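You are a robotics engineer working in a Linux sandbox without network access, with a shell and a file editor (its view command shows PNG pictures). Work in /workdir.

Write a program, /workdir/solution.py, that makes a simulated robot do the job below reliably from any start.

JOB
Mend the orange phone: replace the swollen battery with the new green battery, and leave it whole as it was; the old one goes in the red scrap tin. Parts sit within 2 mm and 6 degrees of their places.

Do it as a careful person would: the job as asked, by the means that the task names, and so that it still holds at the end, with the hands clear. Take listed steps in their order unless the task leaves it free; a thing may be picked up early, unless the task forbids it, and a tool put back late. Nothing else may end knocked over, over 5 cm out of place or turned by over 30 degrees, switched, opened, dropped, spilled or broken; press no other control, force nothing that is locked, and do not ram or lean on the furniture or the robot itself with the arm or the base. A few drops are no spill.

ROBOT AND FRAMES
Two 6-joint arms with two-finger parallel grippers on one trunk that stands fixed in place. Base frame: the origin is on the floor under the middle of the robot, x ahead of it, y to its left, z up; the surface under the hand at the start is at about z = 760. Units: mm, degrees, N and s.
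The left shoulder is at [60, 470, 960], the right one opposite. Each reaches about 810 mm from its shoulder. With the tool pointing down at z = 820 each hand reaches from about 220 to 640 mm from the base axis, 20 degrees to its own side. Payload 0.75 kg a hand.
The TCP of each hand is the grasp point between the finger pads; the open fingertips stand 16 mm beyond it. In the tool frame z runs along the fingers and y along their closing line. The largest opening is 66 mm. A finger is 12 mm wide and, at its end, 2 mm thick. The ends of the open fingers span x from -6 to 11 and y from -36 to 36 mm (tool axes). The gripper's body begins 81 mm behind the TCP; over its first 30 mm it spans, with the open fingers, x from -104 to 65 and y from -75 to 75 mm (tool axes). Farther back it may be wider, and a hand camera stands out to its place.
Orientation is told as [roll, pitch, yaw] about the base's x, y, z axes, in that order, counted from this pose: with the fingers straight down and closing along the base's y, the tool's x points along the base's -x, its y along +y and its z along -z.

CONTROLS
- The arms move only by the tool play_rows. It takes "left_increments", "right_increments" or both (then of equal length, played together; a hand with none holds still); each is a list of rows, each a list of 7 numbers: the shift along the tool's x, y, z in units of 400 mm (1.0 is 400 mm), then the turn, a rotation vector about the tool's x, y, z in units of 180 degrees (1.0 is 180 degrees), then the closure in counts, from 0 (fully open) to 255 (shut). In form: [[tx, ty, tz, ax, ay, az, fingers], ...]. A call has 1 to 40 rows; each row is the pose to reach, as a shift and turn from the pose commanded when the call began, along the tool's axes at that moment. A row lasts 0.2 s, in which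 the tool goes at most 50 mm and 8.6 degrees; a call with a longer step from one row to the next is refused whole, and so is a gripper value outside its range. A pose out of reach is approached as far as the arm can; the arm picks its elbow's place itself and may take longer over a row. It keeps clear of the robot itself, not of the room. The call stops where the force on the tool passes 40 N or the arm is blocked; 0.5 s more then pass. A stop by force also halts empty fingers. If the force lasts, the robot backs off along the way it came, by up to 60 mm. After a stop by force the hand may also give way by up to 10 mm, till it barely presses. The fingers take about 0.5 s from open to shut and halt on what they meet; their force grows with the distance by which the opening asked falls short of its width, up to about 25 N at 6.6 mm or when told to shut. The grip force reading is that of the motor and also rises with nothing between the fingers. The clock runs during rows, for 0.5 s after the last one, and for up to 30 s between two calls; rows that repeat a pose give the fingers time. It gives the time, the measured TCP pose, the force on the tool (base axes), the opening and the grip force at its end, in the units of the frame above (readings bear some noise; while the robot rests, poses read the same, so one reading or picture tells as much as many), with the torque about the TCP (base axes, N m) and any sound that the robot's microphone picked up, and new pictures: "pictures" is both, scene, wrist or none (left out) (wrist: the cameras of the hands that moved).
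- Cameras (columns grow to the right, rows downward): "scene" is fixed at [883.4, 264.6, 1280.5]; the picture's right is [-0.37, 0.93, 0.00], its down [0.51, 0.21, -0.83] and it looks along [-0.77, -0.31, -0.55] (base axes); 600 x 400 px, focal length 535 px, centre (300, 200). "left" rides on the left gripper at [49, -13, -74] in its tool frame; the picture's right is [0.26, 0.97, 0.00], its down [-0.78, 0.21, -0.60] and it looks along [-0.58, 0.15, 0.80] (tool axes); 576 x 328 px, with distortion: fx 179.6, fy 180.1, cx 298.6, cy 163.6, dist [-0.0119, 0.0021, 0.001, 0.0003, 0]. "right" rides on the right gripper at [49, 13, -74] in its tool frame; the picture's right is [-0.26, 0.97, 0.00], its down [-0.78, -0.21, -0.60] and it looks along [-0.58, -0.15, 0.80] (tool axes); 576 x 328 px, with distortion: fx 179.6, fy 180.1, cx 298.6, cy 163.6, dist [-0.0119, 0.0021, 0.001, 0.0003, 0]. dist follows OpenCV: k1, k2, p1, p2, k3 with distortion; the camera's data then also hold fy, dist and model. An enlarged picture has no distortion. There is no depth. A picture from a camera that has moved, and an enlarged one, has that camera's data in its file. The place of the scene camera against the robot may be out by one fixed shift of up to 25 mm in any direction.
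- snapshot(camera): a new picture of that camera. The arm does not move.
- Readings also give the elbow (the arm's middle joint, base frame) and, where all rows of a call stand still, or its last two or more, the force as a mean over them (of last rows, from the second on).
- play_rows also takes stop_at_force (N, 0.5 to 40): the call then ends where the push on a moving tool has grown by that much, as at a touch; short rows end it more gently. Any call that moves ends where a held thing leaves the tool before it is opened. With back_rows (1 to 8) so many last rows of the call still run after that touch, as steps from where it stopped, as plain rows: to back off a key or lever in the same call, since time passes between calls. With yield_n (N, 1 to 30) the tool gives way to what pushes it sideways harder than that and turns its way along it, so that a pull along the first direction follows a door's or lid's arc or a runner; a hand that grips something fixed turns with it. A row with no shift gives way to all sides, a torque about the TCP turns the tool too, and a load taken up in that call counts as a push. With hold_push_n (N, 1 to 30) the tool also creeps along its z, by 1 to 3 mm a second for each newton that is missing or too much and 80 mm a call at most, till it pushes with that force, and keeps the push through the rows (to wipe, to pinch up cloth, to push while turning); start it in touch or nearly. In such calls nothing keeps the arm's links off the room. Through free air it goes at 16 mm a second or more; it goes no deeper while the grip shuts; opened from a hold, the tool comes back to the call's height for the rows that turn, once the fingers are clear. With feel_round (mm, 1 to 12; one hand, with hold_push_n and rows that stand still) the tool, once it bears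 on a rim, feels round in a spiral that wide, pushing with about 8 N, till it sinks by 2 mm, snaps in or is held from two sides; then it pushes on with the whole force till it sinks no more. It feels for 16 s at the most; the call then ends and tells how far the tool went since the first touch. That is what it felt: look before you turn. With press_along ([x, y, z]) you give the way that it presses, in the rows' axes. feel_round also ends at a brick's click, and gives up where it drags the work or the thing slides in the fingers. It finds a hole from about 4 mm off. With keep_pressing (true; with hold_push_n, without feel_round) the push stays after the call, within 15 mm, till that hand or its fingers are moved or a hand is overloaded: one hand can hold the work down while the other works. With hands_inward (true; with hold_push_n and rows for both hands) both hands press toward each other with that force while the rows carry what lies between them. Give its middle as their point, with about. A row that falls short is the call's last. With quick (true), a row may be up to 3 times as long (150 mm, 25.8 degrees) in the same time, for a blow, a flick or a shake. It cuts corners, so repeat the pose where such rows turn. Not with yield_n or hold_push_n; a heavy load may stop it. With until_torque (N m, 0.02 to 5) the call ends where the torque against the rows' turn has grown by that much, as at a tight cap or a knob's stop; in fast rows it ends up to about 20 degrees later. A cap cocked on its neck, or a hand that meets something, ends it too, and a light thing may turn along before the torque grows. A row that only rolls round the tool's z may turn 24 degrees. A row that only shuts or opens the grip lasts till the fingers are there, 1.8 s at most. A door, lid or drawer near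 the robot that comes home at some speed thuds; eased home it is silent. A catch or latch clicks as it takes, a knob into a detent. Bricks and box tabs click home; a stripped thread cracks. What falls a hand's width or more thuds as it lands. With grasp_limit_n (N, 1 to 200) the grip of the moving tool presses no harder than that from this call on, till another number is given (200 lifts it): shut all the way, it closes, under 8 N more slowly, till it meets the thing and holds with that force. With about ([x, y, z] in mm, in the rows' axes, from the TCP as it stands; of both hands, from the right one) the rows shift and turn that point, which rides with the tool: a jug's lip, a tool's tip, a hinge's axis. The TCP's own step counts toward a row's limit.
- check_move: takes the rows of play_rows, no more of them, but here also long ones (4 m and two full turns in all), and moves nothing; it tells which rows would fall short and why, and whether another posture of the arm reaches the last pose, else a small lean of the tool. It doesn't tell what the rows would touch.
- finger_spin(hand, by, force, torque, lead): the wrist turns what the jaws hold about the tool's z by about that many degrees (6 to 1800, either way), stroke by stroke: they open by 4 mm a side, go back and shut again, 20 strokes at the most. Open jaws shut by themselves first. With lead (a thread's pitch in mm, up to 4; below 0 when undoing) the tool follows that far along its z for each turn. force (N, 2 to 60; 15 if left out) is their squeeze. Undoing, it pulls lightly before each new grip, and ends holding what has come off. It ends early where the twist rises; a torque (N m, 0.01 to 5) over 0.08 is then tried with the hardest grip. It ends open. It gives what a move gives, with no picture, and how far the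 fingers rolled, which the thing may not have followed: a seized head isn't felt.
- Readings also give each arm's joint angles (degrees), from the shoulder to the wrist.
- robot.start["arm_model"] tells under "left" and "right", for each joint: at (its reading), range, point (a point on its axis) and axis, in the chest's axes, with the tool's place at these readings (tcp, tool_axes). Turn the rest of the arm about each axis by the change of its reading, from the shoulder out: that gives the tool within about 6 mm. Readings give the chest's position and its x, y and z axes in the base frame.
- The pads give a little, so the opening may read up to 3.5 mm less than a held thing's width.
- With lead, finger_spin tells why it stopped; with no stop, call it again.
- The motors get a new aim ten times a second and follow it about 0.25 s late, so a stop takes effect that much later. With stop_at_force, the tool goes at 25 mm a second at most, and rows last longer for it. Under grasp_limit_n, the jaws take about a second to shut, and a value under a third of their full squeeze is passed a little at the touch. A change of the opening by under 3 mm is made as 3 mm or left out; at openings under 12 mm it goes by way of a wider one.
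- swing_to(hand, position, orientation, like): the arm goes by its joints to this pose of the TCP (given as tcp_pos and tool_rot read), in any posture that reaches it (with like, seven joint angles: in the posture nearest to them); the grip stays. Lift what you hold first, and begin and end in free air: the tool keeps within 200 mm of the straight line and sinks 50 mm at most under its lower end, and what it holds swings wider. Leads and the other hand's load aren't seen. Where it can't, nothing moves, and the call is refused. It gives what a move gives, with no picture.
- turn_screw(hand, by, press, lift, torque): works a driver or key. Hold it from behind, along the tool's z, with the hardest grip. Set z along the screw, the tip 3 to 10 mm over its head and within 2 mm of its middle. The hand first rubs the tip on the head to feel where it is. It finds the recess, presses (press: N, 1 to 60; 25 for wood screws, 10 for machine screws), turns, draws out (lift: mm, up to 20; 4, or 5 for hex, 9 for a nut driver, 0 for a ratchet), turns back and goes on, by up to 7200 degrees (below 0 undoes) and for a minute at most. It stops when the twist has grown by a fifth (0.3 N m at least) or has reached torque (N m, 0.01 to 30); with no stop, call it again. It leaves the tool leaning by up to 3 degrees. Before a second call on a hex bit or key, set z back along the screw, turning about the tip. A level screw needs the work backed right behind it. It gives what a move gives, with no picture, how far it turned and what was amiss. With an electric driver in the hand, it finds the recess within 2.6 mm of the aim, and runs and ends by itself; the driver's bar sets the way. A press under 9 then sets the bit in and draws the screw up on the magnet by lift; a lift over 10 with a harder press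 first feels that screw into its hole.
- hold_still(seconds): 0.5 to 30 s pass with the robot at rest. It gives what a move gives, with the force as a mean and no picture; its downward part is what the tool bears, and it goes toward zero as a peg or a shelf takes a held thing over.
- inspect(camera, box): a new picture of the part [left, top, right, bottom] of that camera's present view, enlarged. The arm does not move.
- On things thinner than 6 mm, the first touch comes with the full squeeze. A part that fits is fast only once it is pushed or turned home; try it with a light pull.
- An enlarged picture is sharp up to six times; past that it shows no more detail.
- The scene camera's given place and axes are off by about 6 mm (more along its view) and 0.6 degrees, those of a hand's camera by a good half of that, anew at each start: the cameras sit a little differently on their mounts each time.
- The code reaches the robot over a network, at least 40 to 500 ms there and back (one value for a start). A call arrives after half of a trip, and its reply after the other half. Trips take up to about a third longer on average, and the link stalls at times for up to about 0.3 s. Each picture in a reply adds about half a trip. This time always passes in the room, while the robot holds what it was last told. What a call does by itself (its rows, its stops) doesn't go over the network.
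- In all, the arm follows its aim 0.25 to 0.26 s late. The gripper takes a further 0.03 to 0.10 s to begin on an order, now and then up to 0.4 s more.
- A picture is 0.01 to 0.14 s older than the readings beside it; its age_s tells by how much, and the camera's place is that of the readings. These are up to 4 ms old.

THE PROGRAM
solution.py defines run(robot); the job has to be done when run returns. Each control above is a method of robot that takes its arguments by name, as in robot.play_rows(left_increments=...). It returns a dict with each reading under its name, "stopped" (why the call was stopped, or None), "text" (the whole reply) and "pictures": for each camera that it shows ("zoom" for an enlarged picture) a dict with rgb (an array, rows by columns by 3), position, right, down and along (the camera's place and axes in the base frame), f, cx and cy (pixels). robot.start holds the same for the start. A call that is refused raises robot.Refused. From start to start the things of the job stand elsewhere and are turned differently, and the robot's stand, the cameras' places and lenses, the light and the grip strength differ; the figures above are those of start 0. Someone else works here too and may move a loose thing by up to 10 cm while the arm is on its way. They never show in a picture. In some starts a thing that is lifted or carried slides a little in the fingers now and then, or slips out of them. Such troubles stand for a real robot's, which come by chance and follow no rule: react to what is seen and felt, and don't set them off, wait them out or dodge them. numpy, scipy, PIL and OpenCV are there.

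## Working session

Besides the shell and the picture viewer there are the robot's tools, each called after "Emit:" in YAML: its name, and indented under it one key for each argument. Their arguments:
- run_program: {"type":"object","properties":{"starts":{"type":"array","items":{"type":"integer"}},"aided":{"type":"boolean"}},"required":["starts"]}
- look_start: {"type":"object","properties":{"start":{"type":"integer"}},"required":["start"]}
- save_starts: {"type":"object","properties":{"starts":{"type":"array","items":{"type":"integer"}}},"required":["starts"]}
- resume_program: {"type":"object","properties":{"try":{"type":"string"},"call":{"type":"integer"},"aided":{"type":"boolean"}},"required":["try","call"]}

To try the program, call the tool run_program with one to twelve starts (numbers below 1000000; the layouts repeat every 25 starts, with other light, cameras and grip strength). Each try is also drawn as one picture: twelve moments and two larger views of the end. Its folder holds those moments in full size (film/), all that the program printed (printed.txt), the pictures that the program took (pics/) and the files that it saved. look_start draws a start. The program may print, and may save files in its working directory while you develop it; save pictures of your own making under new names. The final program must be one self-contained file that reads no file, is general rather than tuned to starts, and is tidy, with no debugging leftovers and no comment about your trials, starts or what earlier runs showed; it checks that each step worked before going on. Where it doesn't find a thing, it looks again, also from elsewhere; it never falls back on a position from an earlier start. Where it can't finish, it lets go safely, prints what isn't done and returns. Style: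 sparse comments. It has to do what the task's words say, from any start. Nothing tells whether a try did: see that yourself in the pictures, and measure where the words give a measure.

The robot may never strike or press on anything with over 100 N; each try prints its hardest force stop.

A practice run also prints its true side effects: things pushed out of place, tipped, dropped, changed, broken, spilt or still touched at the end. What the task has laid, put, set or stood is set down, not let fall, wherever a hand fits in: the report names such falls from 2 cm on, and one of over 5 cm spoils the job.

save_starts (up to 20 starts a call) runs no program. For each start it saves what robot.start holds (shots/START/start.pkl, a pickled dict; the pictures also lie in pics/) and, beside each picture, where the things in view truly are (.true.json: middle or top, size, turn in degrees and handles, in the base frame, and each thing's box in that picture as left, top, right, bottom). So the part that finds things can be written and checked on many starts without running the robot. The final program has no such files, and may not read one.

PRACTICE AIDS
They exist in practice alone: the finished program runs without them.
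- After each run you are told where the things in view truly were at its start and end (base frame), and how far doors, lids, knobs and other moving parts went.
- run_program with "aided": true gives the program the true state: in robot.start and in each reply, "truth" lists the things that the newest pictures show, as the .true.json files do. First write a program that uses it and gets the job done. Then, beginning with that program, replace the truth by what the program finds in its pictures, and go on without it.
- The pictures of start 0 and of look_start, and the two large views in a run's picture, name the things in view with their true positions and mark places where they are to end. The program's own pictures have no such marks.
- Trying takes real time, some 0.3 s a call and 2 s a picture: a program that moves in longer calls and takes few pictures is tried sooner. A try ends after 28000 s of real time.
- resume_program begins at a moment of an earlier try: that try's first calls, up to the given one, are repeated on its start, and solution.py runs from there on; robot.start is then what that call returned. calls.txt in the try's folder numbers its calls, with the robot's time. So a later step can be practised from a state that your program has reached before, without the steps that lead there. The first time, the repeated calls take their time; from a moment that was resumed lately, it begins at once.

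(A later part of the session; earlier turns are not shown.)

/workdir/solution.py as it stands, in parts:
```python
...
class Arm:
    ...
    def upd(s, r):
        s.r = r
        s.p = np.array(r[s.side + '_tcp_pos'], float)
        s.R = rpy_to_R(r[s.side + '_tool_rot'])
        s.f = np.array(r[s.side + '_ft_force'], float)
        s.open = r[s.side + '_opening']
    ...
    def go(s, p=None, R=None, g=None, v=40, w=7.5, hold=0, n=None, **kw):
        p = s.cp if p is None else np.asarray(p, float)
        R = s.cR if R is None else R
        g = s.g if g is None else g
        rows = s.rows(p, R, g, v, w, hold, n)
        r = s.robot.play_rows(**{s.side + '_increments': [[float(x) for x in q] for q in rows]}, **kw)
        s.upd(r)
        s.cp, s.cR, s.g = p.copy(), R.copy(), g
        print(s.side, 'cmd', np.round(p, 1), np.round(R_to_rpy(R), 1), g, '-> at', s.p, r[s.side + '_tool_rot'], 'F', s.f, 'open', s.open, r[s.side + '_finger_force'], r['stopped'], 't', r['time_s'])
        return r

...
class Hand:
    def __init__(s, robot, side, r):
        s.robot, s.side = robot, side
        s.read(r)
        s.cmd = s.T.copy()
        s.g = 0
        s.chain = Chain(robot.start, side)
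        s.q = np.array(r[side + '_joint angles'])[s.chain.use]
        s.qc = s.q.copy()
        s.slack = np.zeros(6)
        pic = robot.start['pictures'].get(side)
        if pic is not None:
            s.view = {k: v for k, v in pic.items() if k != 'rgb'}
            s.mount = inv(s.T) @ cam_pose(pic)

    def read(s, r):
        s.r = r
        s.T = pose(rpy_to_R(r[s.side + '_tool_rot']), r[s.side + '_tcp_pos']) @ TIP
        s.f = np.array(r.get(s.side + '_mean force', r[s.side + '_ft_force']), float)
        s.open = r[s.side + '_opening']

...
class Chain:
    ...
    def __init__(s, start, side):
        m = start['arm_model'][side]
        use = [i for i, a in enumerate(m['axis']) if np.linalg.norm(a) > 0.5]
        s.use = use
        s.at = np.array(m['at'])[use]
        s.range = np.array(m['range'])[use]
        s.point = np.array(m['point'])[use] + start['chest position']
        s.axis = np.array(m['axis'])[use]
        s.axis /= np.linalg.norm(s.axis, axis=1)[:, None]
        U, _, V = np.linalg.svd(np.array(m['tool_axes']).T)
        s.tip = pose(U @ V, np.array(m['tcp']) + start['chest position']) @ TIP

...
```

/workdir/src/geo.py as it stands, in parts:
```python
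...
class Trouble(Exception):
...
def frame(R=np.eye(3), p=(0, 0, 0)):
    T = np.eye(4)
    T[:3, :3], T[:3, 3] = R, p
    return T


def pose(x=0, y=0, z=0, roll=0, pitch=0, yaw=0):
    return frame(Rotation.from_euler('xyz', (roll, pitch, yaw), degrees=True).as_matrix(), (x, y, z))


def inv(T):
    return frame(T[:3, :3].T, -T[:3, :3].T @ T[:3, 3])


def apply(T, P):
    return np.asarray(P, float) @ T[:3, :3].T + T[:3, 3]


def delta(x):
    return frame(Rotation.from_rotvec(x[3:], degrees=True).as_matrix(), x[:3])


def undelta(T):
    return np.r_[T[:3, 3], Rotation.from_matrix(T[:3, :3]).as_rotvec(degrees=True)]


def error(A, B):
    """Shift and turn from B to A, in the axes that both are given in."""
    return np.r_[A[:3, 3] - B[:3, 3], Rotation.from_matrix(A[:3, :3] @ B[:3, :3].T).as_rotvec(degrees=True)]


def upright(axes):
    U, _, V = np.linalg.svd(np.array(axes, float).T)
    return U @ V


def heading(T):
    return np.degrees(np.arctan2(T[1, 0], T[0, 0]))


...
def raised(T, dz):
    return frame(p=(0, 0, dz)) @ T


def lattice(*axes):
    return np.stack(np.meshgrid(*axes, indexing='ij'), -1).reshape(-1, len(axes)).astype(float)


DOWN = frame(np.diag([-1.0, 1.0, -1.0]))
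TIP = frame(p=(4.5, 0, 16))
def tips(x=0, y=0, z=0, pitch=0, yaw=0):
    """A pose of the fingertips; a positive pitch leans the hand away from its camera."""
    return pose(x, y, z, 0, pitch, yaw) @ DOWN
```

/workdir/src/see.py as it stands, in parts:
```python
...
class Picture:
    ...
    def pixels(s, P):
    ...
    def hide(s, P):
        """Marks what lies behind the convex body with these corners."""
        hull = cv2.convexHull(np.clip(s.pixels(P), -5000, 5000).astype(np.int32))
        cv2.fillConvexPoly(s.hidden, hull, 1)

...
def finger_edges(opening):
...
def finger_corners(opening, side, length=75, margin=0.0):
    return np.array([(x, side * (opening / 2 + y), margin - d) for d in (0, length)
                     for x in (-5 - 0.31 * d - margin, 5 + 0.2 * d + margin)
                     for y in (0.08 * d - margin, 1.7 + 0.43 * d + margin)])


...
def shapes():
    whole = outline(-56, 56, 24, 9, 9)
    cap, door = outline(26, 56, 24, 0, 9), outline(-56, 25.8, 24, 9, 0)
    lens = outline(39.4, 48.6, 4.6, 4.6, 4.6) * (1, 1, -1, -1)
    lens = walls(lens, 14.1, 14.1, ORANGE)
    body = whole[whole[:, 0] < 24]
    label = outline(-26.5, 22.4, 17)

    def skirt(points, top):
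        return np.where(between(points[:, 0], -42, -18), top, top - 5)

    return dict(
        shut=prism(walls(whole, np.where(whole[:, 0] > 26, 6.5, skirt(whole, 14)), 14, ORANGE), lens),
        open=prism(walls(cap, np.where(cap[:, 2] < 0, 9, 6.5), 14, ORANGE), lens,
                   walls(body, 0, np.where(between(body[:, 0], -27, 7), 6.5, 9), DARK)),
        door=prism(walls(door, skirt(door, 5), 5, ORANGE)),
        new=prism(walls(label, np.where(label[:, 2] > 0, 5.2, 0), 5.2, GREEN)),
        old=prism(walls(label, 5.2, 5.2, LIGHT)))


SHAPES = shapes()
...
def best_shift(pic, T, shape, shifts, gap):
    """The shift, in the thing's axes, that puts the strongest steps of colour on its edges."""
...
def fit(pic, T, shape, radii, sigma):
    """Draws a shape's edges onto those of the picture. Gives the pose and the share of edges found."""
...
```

View /workdir/pics/m.png

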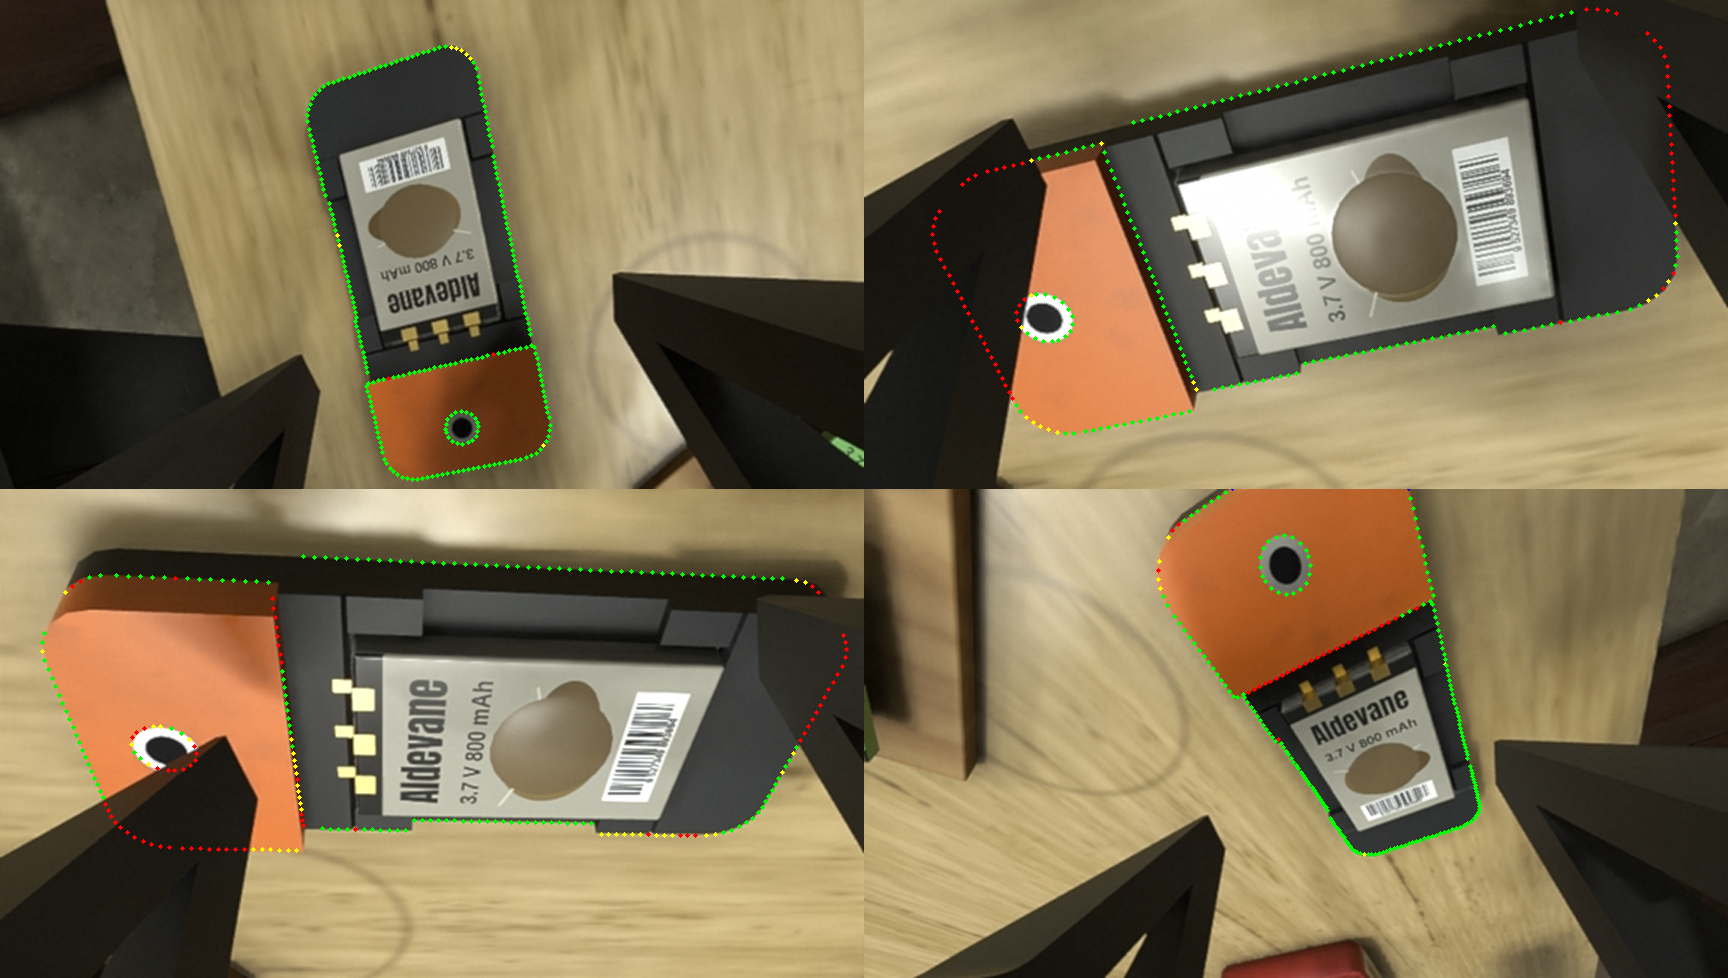

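```bash
cd /workdir; sed -i 's/cap, door = outline(26, 56, 24, 0, 9), outline(-56, 25.8, 24, 9, 0)/cap, door = outline(26.3, 56, 24, 0, 9), outline(-56, 25.8, 24, 9, 0)/' src/see.py
cat > src/arm.py <<'E'

SAG = np.array([0, 0.5, 0.1, 0, 0, 0])
BAND = np.array([0.15, 1.0, 0.4, 0.15, 0.15, 0.12])
NEGLIGIBLE = np.array([0.04, 0.04, 0.08, 0.15, 0.12, 0.25])
STIFFNESS = np.array([1.3, 4.5, 3.7, 0.9, 2.6, 0.15])
WIDE = 66


class Chain:
    """Kinematics of one arm's six joints, out to the fingertips."""

    def __init__(s, start, side):
        m = start['arm_model'][side]
        use = np.linalg.norm(m['axis'], axis=1) > 0.5
        s.at, s.range = np.array(m['at'])[use], np.array(m['range'])[use]
        s.point = np.array(m['point'])[use] + start['chest position']
        s.axis = np.array(m['axis'])[use]
        s.axis /= np.linalg.norm(s.axis, axis=1)[:, None]
        s.tip = frame(upright(m['tool_axes']), np.add(m['tcp'], start['chest position'])) @ TIP

    def forward(s, q):
        T, axes, points = np.eye(4), [], []
        turns = Rotation.from_rotvec(s.axis * (q - s.at)[:, None], degrees=True).as_matrix()
        for a, p, R in zip(s.axis, s.point, turns):
            axes.append(T[:3, :3] @ a)
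            points.append(apply(T, p))
            T = T @ frame(R, p - R @ p)
        T, axes = T @ s.tip, np.array(axes)
        return T, np.vstack([np.cross(axes, T[:3, 3] - points).T * np.pi / 180, axes.T])

    def fk(s, q):
        return s.forward(q)[0]

    def bearings(s, T):
        """Where the wrist lies from the shoulder, and how the jaws are turned against that."""
        x, y = (apply(T, (-4.5, 0, -216)) - s.point[0])[:2]
        azimuth = np.degrees(np.arctan2(y, x))
        return azimuth, np.degrees(np.arctan2(-T[0, 1], T[1, 1])) - azimuth

    def ik(s, T, q=None):
        if q is None:
            q = s.at.copy()
            q[[0, 5]] += np.subtract(s.bearings(T), s.bearings(s.tip)) * np.sign(s.axis[[0, 5], 2])
            q = s.ik(T, q)
            return None if q is None else (q + 180) % 360 - 180
        for _ in range(40):
            A, J = s.forward(q)
            e = error(T, A)
            if np.abs(e).max() < 0.003:
                return q
            step = np.linalg.solve(J.T @ J + 1e-4 * np.eye(6), J.T @ e)
            q = q + step * min(1, 20 / np.abs(step).max())
        return None

    def within(s, q, margin):
        return q is not None and np.all((q > s.range[:, 0] + margin) & (q < s.range[:, 1] - margin))


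class Rig:
    def __init__(s, robot):
        s.robot = robot
        s.hands = [Hand(s, side) for side in ('left', 'right')]
        s.heard = ''

    def play(s, paths, hold=0, **options):
        """Plays a list of commanded poses for each hand given."""
        count = max(map(len, paths.values())) + hold
        for first in range(0, count, 40):
            part = {h: (p + p[-1:] * count)[first:min(first + 40, count)] for h, p in paths.items()}
            reply = s.robot.play_rows(**{h.side + '_increments': h.rows(p) for h, p in part.items()}, **options)
            s.heard += ' '.join(line for line in reply['text'].split('\n') if line.startswith('heard'))
            lost = bool(reply['stopped']) or 'out of reach' in reply['text']
            for h in s.hands:
                reset = bool(reply['stopped']) or (lost and h in part)
                h.update(reply, None if reset else part[h][-1] if h in part else h.command)
            log(s, part, reply)  #DEV
            if lost:
                raise Trouble(reply['stopped'] or 'a pose was out of reach')


class Hand:
    def __init__(s, rig, side):
        s.rig, s.side = rig, side
        start = rig.robot.start
        s.chain = Chain(start, side)
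        s.q = s.chain.at
        s.asked = WIDE
        s.update(start, None)
        s.view = Picture(start['pictures'][side])
        s.mount = inv(s.T) @ s.view.place

    def update(s, reply, command):
        def read(name):
            return reply[f'{s.side}_{name}']
        s.T = pose(*read('tcp_pos'), *read('tool_rot')) @ DOWN @ TIP
        s.force = np.array(reply.get(s.side + '_mean force', read('ft_force')), float)
        s.opening = read('opening')
        q = s.chain.ik(s.T, s.q)
        q = s.q if q is None else q
        aim = None if command is None else s.chain.ik(command, q)
        if aim is None:
            aim, s.slack = q, np.clip(SAG, -BAND, BAND)
        else:
            s.slack = np.clip(s.slack + aim - s.aim - (q - s.q), -BAND, BAND)
        s.q, s.aim, s.command = q, aim, s.T if command is None else command

    def rows(s, path):
        start = TIP @ inv(s.command)
        fingers = int(round(255 * (1 - s.asked / WIDE)))
        steps = [undelta(start @ T @ inv(TIP)) for T in path]
        return [[*map(float, x[:3] / 400), *map(float, x[3:] / 180), fingers] for x in steps]

    def ramp(s, aim, speed=8):
        """Commands that lead gently from the present joint aims to these."""
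        x = undelta(inv(s.command) @ s.chain.fk(aim))
        n = int(max(np.linalg.norm(x[:3]) / speed, np.linalg.norm(x[3:]) / 4)) + 1
        return [s.chain.fk(s.aim + (aim - s.aim) * k / n) for k in range(1, n + 1)]

    def travel(s, *goals, speed=25):
        """Goes along straight lines, leading each joint by the lag that its friction causes."""
        q, T, slack, path = s.q, s.T, s.slack, []
        surplus = s.aim - (q + slack - SAG)
        for goal in goals:
            end = s.chain.ik(goal)
            if not s.chain.within(end, 1.5):
                raise Trouble(f'the {s.side} hand cannot reach there')
            n = int(max(np.linalg.norm(goal[:3, 3] - T[:3, 3]) / speed, np.abs(end - q).max() / 5, 2)) + 1
            last = q
            for t in np.arange(1, n + 1) / n:
                guess = q + (end - q) * t
                here = s.chain.ik(frame(s.chain.fk(guess)[:3, :3], T[:3, 3] + (goal - T)[:3, 3] * t), guess)
                here = here if s.chain.within(here, 1.5) else guess
                slack = np.clip(slack + 3 * (here - last), -BAND, BAND)
                surplus, last = surplus * 0.5, here
                path.append(s.chain.fk(here + slack - SAG + surplus))
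            q, T = end, goal
        s.rig.play({s: smoothed(s.command, path)}, hold=1)

    def nudge(s, goal, gain=0.75):
        end = s.chain.ik(goal, s.q)
        if not s.chain.within(end, 1):
            raise Trouble(f'the {s.side} hand cannot reach there')
        e = end - s.q
        step = np.where(np.abs(e) > NEGLIGIBLE, e * gain + (np.sign(e) * BAND - s.slack) * 0.7, 0)
        s.rig.play({s: s.ramp(s.aim + step, 15)})

    def settle(s, goal, tolerance, tries=14):
        """Corrects until the tips are within these bounds along, across and above the goal."""
        level = pose(yaw=heading(goal @ DOWN))[:3, :3]
        for k in range(tries + 1):
            e = error(s.T, goal)
            if np.all(np.abs(e[:3] @ level) < tolerance) and np.abs(e[3:]).max() < 1.2:
                note(s.side, 'settled', k, e[:3] @ level, e[3:], 'F', s.force)  #DEV
                return True
            if k < tries:
                s.nudge(goal)
        note(s.side, 'NOT settled', e[:3] @ level, e[3:], 'F', s.force)  #DEV
        return False

    def leaning(s, force, gain=0.8):
        """Commands that bring the force of the tips on their work closer to this one."""
        missing = np.clip((force + s.force) * gain, -6, 6)
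        return s.ramp(s.aim + s.chain.forward(s.q)[1][:3].T @ missing * 0.18 / np.pi / STIFFNESS, 5)

    def push(s, force, tries=8):
        for _ in range(tries):
            s.rig.play({s: s.leaning(np.array([0, 0, -force]))}, hold=2)
            if abs(s.force[2] - force) < 1 + 0.08 * force:
                break

    def relax(s):
        s.rig.play({s: s.ramp(s.q - SAG, 6)}, hold=1)

    def jaws(s, opening, force=200):
        s.asked = opening
        s.rig.play({s: [s.command]}, hold=5 if opening == 0 else 3, grasp_limit_n=force)

    def picture(s, around=None, margin=10):
        """The camera's whole view, or the part round these points enlarged."""
        s.view.place = s.T @ s.mount
        if around is None:
            data = s.rig.robot.snapshot(camera=s.side)['pictures'][s.side]
        else:
            full = np.array(s.view.rgb.shape[1::-1])
            uv = np.clip(s.view.pixels(around), 0, full)
            lo, hi = uv.min(0) - margin, uv.max(0) + margin
            size = full * np.clip(((hi - lo) / full).max(), 1 / 6, 1)
            lo = np.clip((lo + hi - size) / 2, 0, full - size)
            data = s.rig.robot.inspect(camera=s.side, box=[int(x) for x in (*lo, *(lo + size))])['pictures']['zoom']
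        pic = Picture(data, s.view.place)
        for side in (-1, 1):
            pic.hide(apply(s.T, finger_corners(s.opening, side, margin=0.5)))
        return pic

    def calibrate(s):
        """Finds where the camera really sits from its view of the open fingers."""
        shape = finger_edges(s.opening)
        pic = s.picture(apply(s.T, shape(None)[0]), 22)
        pic.hidden[:] = 0
        span = np.arange(-12, 12.1, 1.5)
        T = best_shift(pic, s.T, shape, lattice(span, span, span), 5)
        T, share = fit(pic, T, shape, (8, 4, 3, 2), (50, 50, 50, 2, 2, 2))
        note(s.side, 'calibration', undelta(inv(s.T) @ T), share)  #DEV
        if share > 0.7:
            s.mount = inv(T) @ pic.place
        return share > 0.7


def smoothed(start, path):
    """The path with poses put in where a step would be too long for one row."""
    out = []
    for T in path:
        x = undelta(inv(start) @ T)
        n = int(max(np.linalg.norm(x[:3]) / 40, np.linalg.norm(x[3:]) / 8)) + 1
        out += [start @ delta(x * k / n) for k in range(1, n + 1)]
        start = T
    return out

E
cat > src/dev.py <<'E'

import pickle, glob, os
np.set_printoptions(suppress=True, precision=1, linewidth=200)
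MOVES = []
VERBOSE = [False]

def note(*a):
    print('  ', *[round(x, 2) if isinstance(x, float) else x for x in a])

def rel(T):
    return np.r_[T[:3, 3], Rotation.from_matrix(T[:3, :3]).as_euler('xyz', degrees=True)]

def reltip(T):
    return rel(T @ DOWN)

def log(rig, part, reply):
    extra = [l for l in reply['text'].split('\n') if l.startswith(('heard', 'stopped')) or 'reach' in l]
    for h in part:
        MOVES.append((h.side, h.q.copy(), h.aim.copy(), h.force.copy(), len(part[h])))
        if VERBOSE[0] or extra:
            print(f"#{rig.robot.n} t{reply['time_s']} {h.side} at", h.T[:3, 3], 'lag', error(h.T, h.command)[:3], 'F', h.force, 'open', h.opening, extra or '')

SHORT = {'orange phone': 'phone', 'orange battery door': 'door', 'swollen battery': 'old', 'new green battery': 'new', 'red scrap tin': 'tin', 'battery rest': 'rest'}

class Counted:
    def __init__(s, robot, n=0):
        s._r, s.n, s.start, s.Refused = robot, n, robot.start, robot.Refused
        s.truth = {}
        s.keep(robot.start)
    def keep(s, r):
        for t in r.get('truth', []):
            if t['name'] in SHORT and 'centre' in t:
                s.truth[SHORT[t['name']]] = t
        s.seen = [SHORT[t['name']] for t in r.get('truth', []) if t['name'] in SHORT and 'centre' in t]
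    def __getattr__(s, k):
        f = getattr(s._r, k)
        def g(*a, **kw):
            s.n += 1
            r = f(*a, **kw)
            s.keep(r)
            return r
        return g
    def show(s, *names):
        print('   truth:', ' | '.join(f"{n} {[int(x) for x in t['centre']]} y{t['yaw'] + 90:.0f} t{t['tilt']}" for n, t in s.truth.items() if n in (names or ('phone', 'door', 'old', 'new'))))
    def true(s, name):
        t = s.truth[name]
        T = pose(*t['centre'][:2], t['foot_top_z'][0], yaw=t['yaw'] + 90)
        return T @ pose(15) if name == 'door' else T

class Saver(pickle.Pickler):
    def persistent_id(s, o):
        return 'robot' if isinstance(o, Counted) else None
    def reducer_override(s, o):
        if isinstance(o, type) and o.__name__ in globals() and globals()[o.__name__] is o and o.__module__ == Rig.__module__:
            return eval, (f'__import__("builtins").SOL["{o.__name__}"]',)
        return NotImplemented

def save(name, robot, state):
    with open(name + '.pkl', 'wb') as f:
        pickle.dump((robot.n, robot.truth), f)
        Saver(f).dump(state)
    print('CHECKPOINT', name, robot.n)

def load(robot, run, name):
    import builtins
    builtins.SOL = globals()
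    with open(sorted(glob.glob(f'/workdir/runs/{run}*'))[-1] + f'/{name}.pkl', 'rb') as f:
        n, truth = pickle.load(f)
        robot = Counted(robot, n)
        robot.truth = {**truth, **robot.truth}
        u = pickle.Unpickler(f)
        u.persistent_load = lambda k: robot
        return robot, u.load()

def draw(pic, name, z=1.5):
    im = cv2.resize(pic.rgb[..., ::-1].astype(np.uint8), None, fx=z, fy=z, interpolation=cv2.INTER_CUBIC)
    L = getattr(pic, 'last', None)
    if L:
        for p, o, sh, r in zip(L['uv'], L['ok'], L['shown'], L['res']):
            c = (255, 0, 0) if not sh else (0, 255, 0) if o and abs(r) < 0.6 else (0, 255, 255) if o and abs(r) < 1.2 else (0, 0, 255)
            cv2.circle(im, tuple(int(x) for x in np.clip((p + 0.5) * z, -9999, 9999)), 1, c, -1)
    cv2.imwrite(name + '.jpg', im)

E
cat > src/x1.py <<'E'

def track(hand, shape, W, wide=False, tilt=20, pic=None):
    pic = pic or hand.picture(apply(W, SHAPES[shape](np.zeros(3))[0]), 22 if wide else 10)
    if wide:
        span = np.arange(-20, 20.1, 2)
        W = best_shift(pic, W, SHAPES[shape], lattice(span, span, (-8, 0, 8)), 5)
    W, share = fit(pic, W, SHAPES[shape], (12, 6, 3, 2), (50, 50, 50, tilt, tilt, 20))
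    note(f'#{hand.rig.robot.n}', hand.side, shape, 'tip in thing', reltip(inv(W) @ hand.T), 'share', share)
    draw(pic, f'fit{hand.rig.robot.n:03d}_{shape}')
    hand.pic = pic
    return W

def reach_in(hand, shape, W, grip, top, opening=WIDE, look=50):
    hand.asked = opening
    hand.travel(raised(W @ grip, look))
    W = track(hand, shape, W, True)
    hand.travel(raised(W @ grip, top + 10 - grip[2, 3]))
    hand.settle(raised(W @ grip, top + 6 - grip[2, 3]), (2, 2, 3))
    W = track(hand, shape, W, tilt=1)
    hand.settle(W @ grip, (1, 1, 0.7))
    return track(hand, shape, W, tilt=0.5)

def run(robot):
    robot = Counted(robot)
    rig = Rig(robot); L, R = rig.hands
    W = robot.true('phone')
    R.travel(tips(380, -330, 900)); R.calibrate()
    L.travel(W @ tips(-30, 0, 90)); L.calibrate()
    W = reach_in(L, 'shut', W, tips(0, 0, 5), 14)
    L.jaws(0, 15)
    W = track(L, 'shut', W, tilt=0.5)
    grip = inv(W) @ L.T
    W2 = W @ inv(robot.true('phone')) @ pose(335, 10, 760, yaw=-90)
    L.travel(raised(L.T, 20), raised(W2 @ grip, 20), raised(W2 @ grip, 4), speed=15)
    L.settle(raised(W2 @ grip, 0), (3, 3, 1.5), 4)
    L.push(3, 2)
    L.jaws(WIDE)
    L.travel(raised(L.T, 60))
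    W = track(L, 'shut', W2, True)
    Wt = robot.true('phone')
    L.travel(W @ tips(-120, 0, 90, 10, 180))
    save('placed', robot, (rig, W, Wt))
    WR = reach_in(R, 'shut', Wt, tips(30, 0, 3.5, 32), 14)
    VERBOSE[0] = True
    R.push(6, 3)
    R.jaws(0)
    WR = track(R, 'shut', WR, tilt=0.5)
    VERBOSE[0] = False
    W = reach_in(L, 'shut', W, tips(-26, 0, 11, 10, 180), 14, 60, 40)
    L.jaws(0)
    W = track(L, 'shut', W, tilt=0.5); robot.show()
    save('gripped', robot, (rig, W, WR))
    VERBOSE[0] = True
    R.push(25)
    T0 = L.T
    for k in range(10):
        rig.play({L: L.leaning(np.array([0, 0, 3 + 1.5 * k]) - 2 * W[:3, 0]), R: R.leaning(np.array([0, 0, -min(33, 25 + k)]))}, hold=2)
        if 'pop' in rig.heard: break
    robot.snapshot(camera='right'); robot.show()
    L.travel(raised(L.T, 6), raised(L.T @ pose(-4), 14), speed=4)
    robot.snapshot(camera='right'); robot.show()
    L.travel(raised(W @ pose(-100) @ inv(W) @ L.T, 10), speed=15)
    D = track(L, 'door', L.T @ inv(T0) @ W @ pose(z=9), True); robot.show()
    save('dooroff', robot, (rig, W, WR, D))
    robot.hold_still(seconds=20)
    track(L, 'door', D); robot.show()
    pickle.dump(MOVES, open('moves.pkl', 'wb'))
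E
cat > mk.sh <<'E'
cat src/geo.py src/see.py src/arm.py src/dev.py $(for a in "$@"; do echo src/$a.py; done) > solution.py
python3 -m py_compile solution.py
E
sh mk.sh x1
```

```text
(no output)
```

Emit:
run_program:
  starts: [0]
  aided: true

```text
start 0: the program crashed; ended at 73 s after 48 calls; force stops 0; side effects: rp phone is still touched; picture: runs/022_start0/film.png
truly, at the start (base frame, mm): orange phone middle [422.0, 54.0, 767.0], turned -109.0 degrees; new green battery middle [419.0, -75.0, 779.0], turned -59.0 degrees; orange battery door middle [408.0, 59.0, 772.0], turned -109.0 degrees; red scrap tin top [437.0, 191.0, 764.0], turned -97.0 degrees; battery rest middle [419.0, -75.0, 768.0], turned -59.0 degrees; red scrap tin middle [437.0, 191.0, 771.0], turned -97.0 degrees; star screwdriver middle [612.0, -102.0, 765.0], turned 1.0 degrees; flat screwdriver middle [612.0, -74.0, 765.0], turned 4.0 degrees; cross-head screwdriver middle [612.0, -130.0, 765.0], turned -2.0 degrees
truly, at the end (base frame, mm): orange phone middle [323.0, 15.0, 767.0], turned -180.0 degrees; new green battery middle [419.0, -75.0, 779.0], turned -59.0 degrees; orange battery door middle [323.0, 30.0, 772.0], turned -180.0 degrees; red scrap tin top [437.0, 191.0, 764.0], turned -97.0 degrees; battery rest middle [419.0, -75.0, 768.0], turned -59.0 degrees; red scrap tin middle [437.0, 191.0, 771.0], turned -97.0 degrees; flat screwdriver middle [612.0, -74.0, 765.0], turned 4.0 degrees; star screwdriver middle [612.0, -102.0, 765.0], turned 1.0 degrees; cross-head screwdriver middle [612.0, -130.0, 765.0], turned -2.0 degrees; plastic pry tool middle [610.0, -35.0, 762.0], turned 2.0 degrees; scrap circuit board middle [613.0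, 155.0, 765.0], turned -87.0 degrees; scrap tray middle [610.0, 210.0, 775.0], turned -87.0 degrees; scrap circuit board middle [610.0, 211.0, 765.0], turned -87.0 degrees; scrap circuit board middle [607.0, 267.0, 765.0], turned -87.0 degrees; cleaning brush middle [620.0, -195.0, 768.0], turned 0.0 degrees
right calibration [ 1.3  5.2 -4.3  0.3  0.1 -0.4] 1.0
   left calibration [-0.2  2.1  0.7 -0.4 -0.1  0.2] 1.0
   #6 left shut tip in thing [ 1.9 -2.4 56.  -1.7  0.7  4.3] share 0.92
   left settled 0 [-0.4 -1.4  2.1] [0.3 0.2 0. ] F [ 0.6 -0.8  1.5]
   #8 left shut tip in thing [ 0.2 -0.2 21.9  0.   0.4  0.2] share 0.95
   left settled 9 [-0.6  0.4  0. ] [0.3 0.1 0.2] F [-0.5  0.  -2.3]
   #18 left shut tip in thing [-0.3  1.2  5.1  0.2  0.2  0.3] share 0.94
   #20 left shut tip in thing [-0.3 -0.1  5.1  0.2  0.1 -0. ] share 0.94
   left NOT settled [2.7 0.8 3.6] [-0.5 -0.4 -0.3] F [-0.4 -0.3 18.4]
   #30 left shut tip in thing [-2.2  6.8 60.1 -0.1  0.4  0.2] share 0.91
CHECKPOINT placed 31
   #33 right shut tip in thing [27.4 -0.2 55.7 -1.2 33.1 -0.1] share 1.0
   right settled 2 [ 1.8 -0.6 -1. ] [-0.3  0.2  0.2] F [-1.4 -2.4  1.6]
   #37 right shut tip in thing [32.   0.5 19.3 -0.2 31.7  0.1] share 1.0
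   right settled 4 [-0.   0.5 -0.1] [-0.  -0.   0.1] F [ 1.4  2.  -1.6]
   #42 right shut tip in thing [29.5  0.6  3.2  0.1 31.9  0.1] share 1.0
#43 t64.4 right at [323.3 -16.3 762.2] lag [2.2 3.2 1.4] F [3.1 4.4 2.5] open 66.0 
#44 t65.8 right at [323.2 -16.4 762.2] lag [-0.8  2.6  1.2] F [0.5 1.5 2.6] open 66.0 
#45 t67.2 right at [323.3 -16.2 762.2] lag [1.  3.6 4.1] F [-0.2 -0.1  5.2] open 65.9 
#46 t69.5 right at [323.4 -16.2 762.4] lag [1.1 3.7 4.2] F [0.  0.3 1.1] open 47.5 
   #47 right shut tip in thing [30.4  0.   2.8  0.6 32.   0.3] share 1.0
#48 t73.0 left at [337.8 123.  850.2] lag [0. 0. 0.] F [-2.   1.3  0.2] open 60.1 ['left hand out of reach, approached as far as the arm can: row 11 (row 11: joint 6 at its end (1 is at the shoulder); short by 4.0 mm and 7.0 degrees)']
Traceback (most recent call last):
  File "solution.py", line 603, in run
    W = reach_in(L, 'shut', W, tips(-26, 0, 11, 10, 180), 14, 60, 40)
  File "solution.py", line 569, in reach_in
    hand.travel(raised(W @ grip, look))
    ~~~~~~~~~~~^^^^^^^^^^^^^^^^^^^^^^^^
  File "solution.py", line 390, in travel
    s.rig.play({s: smoothed(s.command, path)}, hold=1)
    ~~~~~~~~~~^^^^^^^^^^^^^^^^^^^^^^^^^^^^^^^^^^^^^^^^
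  File "solution.py", line 331, in play
    raise Trouble(reply['stopped'] or 'a pose was out of reach')
<run_path>.Trouble: a pose was out of reach
```

```bash
cd /workdir; cat > /tmp/k1.py <<'E'
exec(open('src/geo.py').read()); exec(open('src/see.py').read()); exec(open('src/arm.py').read())
import pickle,time
np.set_printoptions(suppress=True, precision=1, linewidth=200)
st=pickle.load(open('shots/0/start.pkl','rb'))
c=Chain(st,'left'); print(c.range.T, c.axis, c.at, c.point, c.tip)
W=pose(335,10,760,yaw=-90)
for T in (W@tips(-120,0,90,10,180), W@tips(-26,0,51,10,180), W@tips(-12,0,9,18,180), W@tips(0,0,5)):
    print(c.bearings(T), c.ik(T))
c=Chain(st,'right'); print(c.range.T, c.axis, c.at)
print(c.ik(W@tips(30,0,3,32)))
E
python3 /tmp/k1.py; cat runs/022_start0/calls.txt | sed -n 28,33p
```

```text
[[-175. -104.    2. -175. -105. -175.]
 [ 175.   70.  178.  175.  126.  175.]] [[ 0.   0.  -1. ]
 [ 0.9  0.5  0. ]
 [ 0.9  0.5  0. ]
 [-0.5  0.9 -0.1]
 [ 0.9  0.5  0. ]
 [ 0.  -0.   1. ]] [59.8  9.4 72.4 -0.  99.1 59.6] [[  59.8  470.   911.9]
 [  59.8  470.   959.9]
 [ 113.9  377.  1246.2]
 [ 213.4  205.8 1274.8]
 [ 263.2  120.3 1289.1]
 [ 262.4  121.8 1184.3]] [[  -1.     0.    -0.   257.2]
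 [   0.     1.     0.   123.3]
 [   0.     0.    -1.  1073.3]
 [   0.     0.     0.     1. ]]
(np.float64(-47.28361932973507), np.float64(137.28361932973507)) [ 47.3  18.9 103.9   8.9  50.1 132. ]
(np.float64(-54.93372674498279), np.float64(144.9337267449828)) [ 54.9  34.6  85.5   7.3  51.9 140.8]
(np.float64(-53.86956233921899), np.float64(143.869562339219)) [ 53.9  38.1  90.4  17.2  38.1 131.5]
(np.float64(-59.354742185761616), np.float64(-30.64525781423837)) [ 59.4  50.   65.   -0.   65.1 -30.7]
[[-175. -104.    2. -175. -105. -175.]
 [ 175.   70.  178.  175.  126.  175.]] [[ 0.   0.   1. ]
 [-0.9  0.5  0. ]
 [-0.9  0.5  0. ]
 [ 0.5  0.9  0.1]
 [-0.9  0.5  0. ]
 [-0.  -0.  -1. ]] [60.6 15.6 69.7  0.1 95.6 60.4]
[ 50.3  36.9 100.4  51.   25.8  96.8]
28 39.2 s play_rows
29 40.8 s play_rows
30 41.1 s inspect
31 49.0 s play_rows
32 53.7 s play_rows
33 54.0 s inspect
```

```bash
cd /workdir; python3 - <<'E'
s=open('src/arm.py').read()
s=s.replace("""        use = np.linalg.norm(m['axis'], axis=1) > 0.5
""","""        s.used = use = np.linalg.norm(m['axis'], axis=1) > 0.5
""")
s=s.replace("""        q = s.chain.ik(s.T, s.q)
        q = s.q if q is None else q
""","""        angles = np.array(read('joint angles'))[s.chain.used]
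        q = s.chain.ik(s.T, angles)
        q = angles if q is None else q
""")
s=s.replace("""        s.q = s.chain.at
""","")
s=s.replace("""            if k < tries:
                s.nudge(goal)
""","""            if k == tries or (s.force[2] > TOUCH + 2 and e[2] > 0):
                break
            s.nudge(goal)
""")
s=s.replace("""    def leaning(s""","""    def lower(s, goal, step=1.5):
        \"\"\"Sinks toward the goal in short steps until it bears on something.\"\"\"
        for _ in range(30):
            above = s.T[2, 3] - goal[2, 3]
            if s.force[2] > TOUCH or above < 0.3:
                break
            s.nudge(raised(goal, max(above - step / 0.75, 0)))
        note(s.side, 'lowered', _, error(s.T, goal), 'F', s.force)  #DEV
        return s.force[2] > TOUCH

    def leaning(s""")
s=s.replace("WIDE = 66\n","WIDE = 66\nTOUCH = 4.5\n")
open('src/arm.py','w').write(s)
s=open('src/x1.py').read()
s=s.replace("""    L.settle(raised(W2 @ grip, 0), (3, 3, 1.5), 4)
    L.push(3, 2)
""","""    L.lower(raised(W2 @ grip, -8))
""").replace("raised(W2 @ grip, 4), speed","raised(W2 @ grip, 8), speed")
open('src/x1.py','w').write(s)
E
sh mk.sh x1
```

```text
(no output)
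```

Emit:
run_program:
  starts: [0]
  aided: true

```text
start 0: the program crashed; ended at 98 s after 70 calls; force stops 1, the hardest at 43 N; side effects: rp phone is still touched; rp cover is still touched; picture: runs/023_start0/film.png
truly, at the start (base frame, mm): orange phone middle [422.0, 54.0, 767.0], turned -109.0 degrees; new green battery middle [419.0, -75.0, 779.0], turned -59.0 degrees; orange battery door middle [408.0, 59.0, 772.0], turned -109.0 degrees; red scrap tin top [437.0, 191.0, 764.0], turned -97.0 degrees; battery rest middle [419.0, -75.0, 768.0], turned -59.0 degrees; red scrap tin middle [437.0, 191.0, 771.0], turned -97.0 degrees; star screwdriver middle [612.0, -102.0, 765.0], turned 1.0 degrees; flat screwdriver middle [612.0, -74.0, 765.0], turned 4.0 degrees; cross-head screwdriver middle [612.0, -130.0, 765.0], turned -2.0 degrees
truly, at the end (base frame, mm): orange phone middle [332.0, 15.0, 767.0], turned -179.0 degrees; new green battery middle [419.0, -75.0, 779.0], turned -59.0 degrees; orange battery door middle [338.0, 27.0, 785.0], turned -178.0 degrees; swollen battery middle [331.0, 25.0, 769.0], turned -179.0 degrees; red scrap tin top [437.0, 191.0, 764.0], turned -97.0 degrees; battery rest middle [419.0, -75.0, 768.0], turned -59.0 degrees; red scrap tin middle [437.0, 191.0, 771.0], turned -97.0 degrees; flat screwdriver middle [612.0, -74.0, 765.0], turned 4.0 degrees; star screwdriver middle [612.0, -102.0, 765.0], turned 1.0 degrees; plastic pry tool middle [610.0, -35.0, 762.0], turned 2.0 degrees; cross-head screwdriver middle [612.0, -130.0, 765.0], turned -2.0 degrees; scrap circuit board middle [613.0, 155.0, 765.0], turned -87.0 degrees; scrap tray middle [610.0, 210.0, 775.0],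 turned -87.0 degrees; cleaning brush middle [620.0, -195.0, 768.0], turned 0.0 degrees; scrap circuit board middle [610.0, 211.0, 765.0], turned -87.0 degrees; scrap circuit board middle [607.0, 267.0, 765.0], turned -87.0 degrees
lag [13.3 17.4 30.2] F [ 2.   0.5 22.8] open 47.5 
#64 t88.4 left at [330.7  40.8 768.4] lag [-2.  -4.   1.5] F [-0.1 -1.9 -0.1] open 49.0 
#64 t88.4 right at [332.5 -16.7 762.1] lag [ 9.6 20.2 31.6] F [-0.9  0.6 20.3] open 47.5 
#65 t90.0 left at [330.7  40.8 768.4] lag [-3.8 -1.3 -3.2] F [ 0.7 -2.  -4. ] open 49.0 
#65 t90.0 right at [332.6 -16.7 762.1] lag [15.8 22.7 38.1] F [ 1.3 -0.2 32.9] open 47.5 
#66 t91.9 left at [330.7  40.8 768.4] lag [-6.6 -0.8 -5.8] F [-0.7 -1.2  0.1] open 49.0 
#66 t91.9 right at [332.5 -16.8 762.1] lag [ 8.7 19.8 31. ] F [ 1.3  3.3 20. ] open 47.5 
#67 t93.5 left at [330.7  40.7 768.4] lag [ -8.8   3.1 -13.4] F [-0.6 -1.2 -1.6] open 49.0 
#67 t93.5 right at [332.6 -16.8 762.1] lag [12.4 22.  37. ] F [ 0.1 -0.1 23.8] open 47.5 
#68 t95.1 left at [330.7  40.7 768.4] lag [-11.2   6.7 -21. ] F [-0.5 -0.9 -6.1] open 49.0 
#68 t95.1 right at [332.6 -16.7 762.1] lag [15.  26.1 42.9] F [-0.6 -1.4 30.4] open 47.5 
#69 t96.5 left at [330.7  40.7 768.4] lag [-12.8   8.1 -25.1] F [-0.3 -2.2 -8.9] open 49.0 
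#69 t96.5 right at [332.6 -16.7 762.1] lag [15.2 27.3 43.6] F [-0.8 -1.4 29.9] open 47.5 
#70 t97.8 left at [337.8  36.8 781.7] lag [0. 0. 0.] F [-3.   4.5 -2.2] open 48.9 ['heard: pop', 'stopped in row 3 (right hand): the force on the tool passed its limit at 43 N (the readings are from after the stop); the commanded pose is now the measured one']
#70 t97.8 right at [332.4 -16.7 762.3] lag [0. 0. 0.] F [ 0.3 -2.3 37.3] open 47.5 ['heard: pop', 'stopped in row 3 (right hand): the force on the tool passed its limit at 43 N (the readings are from after the stop); the commanded pose is now the measured one']
Traceback (most recent call last):
  File "solution.py", line 622, in run
    rig.play({L: L.leaning(np.array([0, 0, 3 + 1.5 * k]) - 2 * W[:3, 0]), R: R.leaning(np.array([0, 0, -min(33, 25 + k)]))}, hold=2)
    ~~~~~~~~^^^^^^^^^^^^^^^^^^^^^^^^^^^^^^^^^^^^^^^^^^^^^^^^^^^^^^^^^^^^^^^^^^^^^^^^^^^^^^^^^^^^^^^^^^^^^^^^^^^^^^^^^^^^^^^^^^^^^^^^
  File "solution.py", line 332, in play
    raise Trouble(reply['stopped'] or 'a pose was out of reach')
<run_path>.Trouble: stopped in row 3 (right hand): the force on the tool passed its limit at 43 N (the readings are from after the stop); the commanded pose is now the measured one
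```

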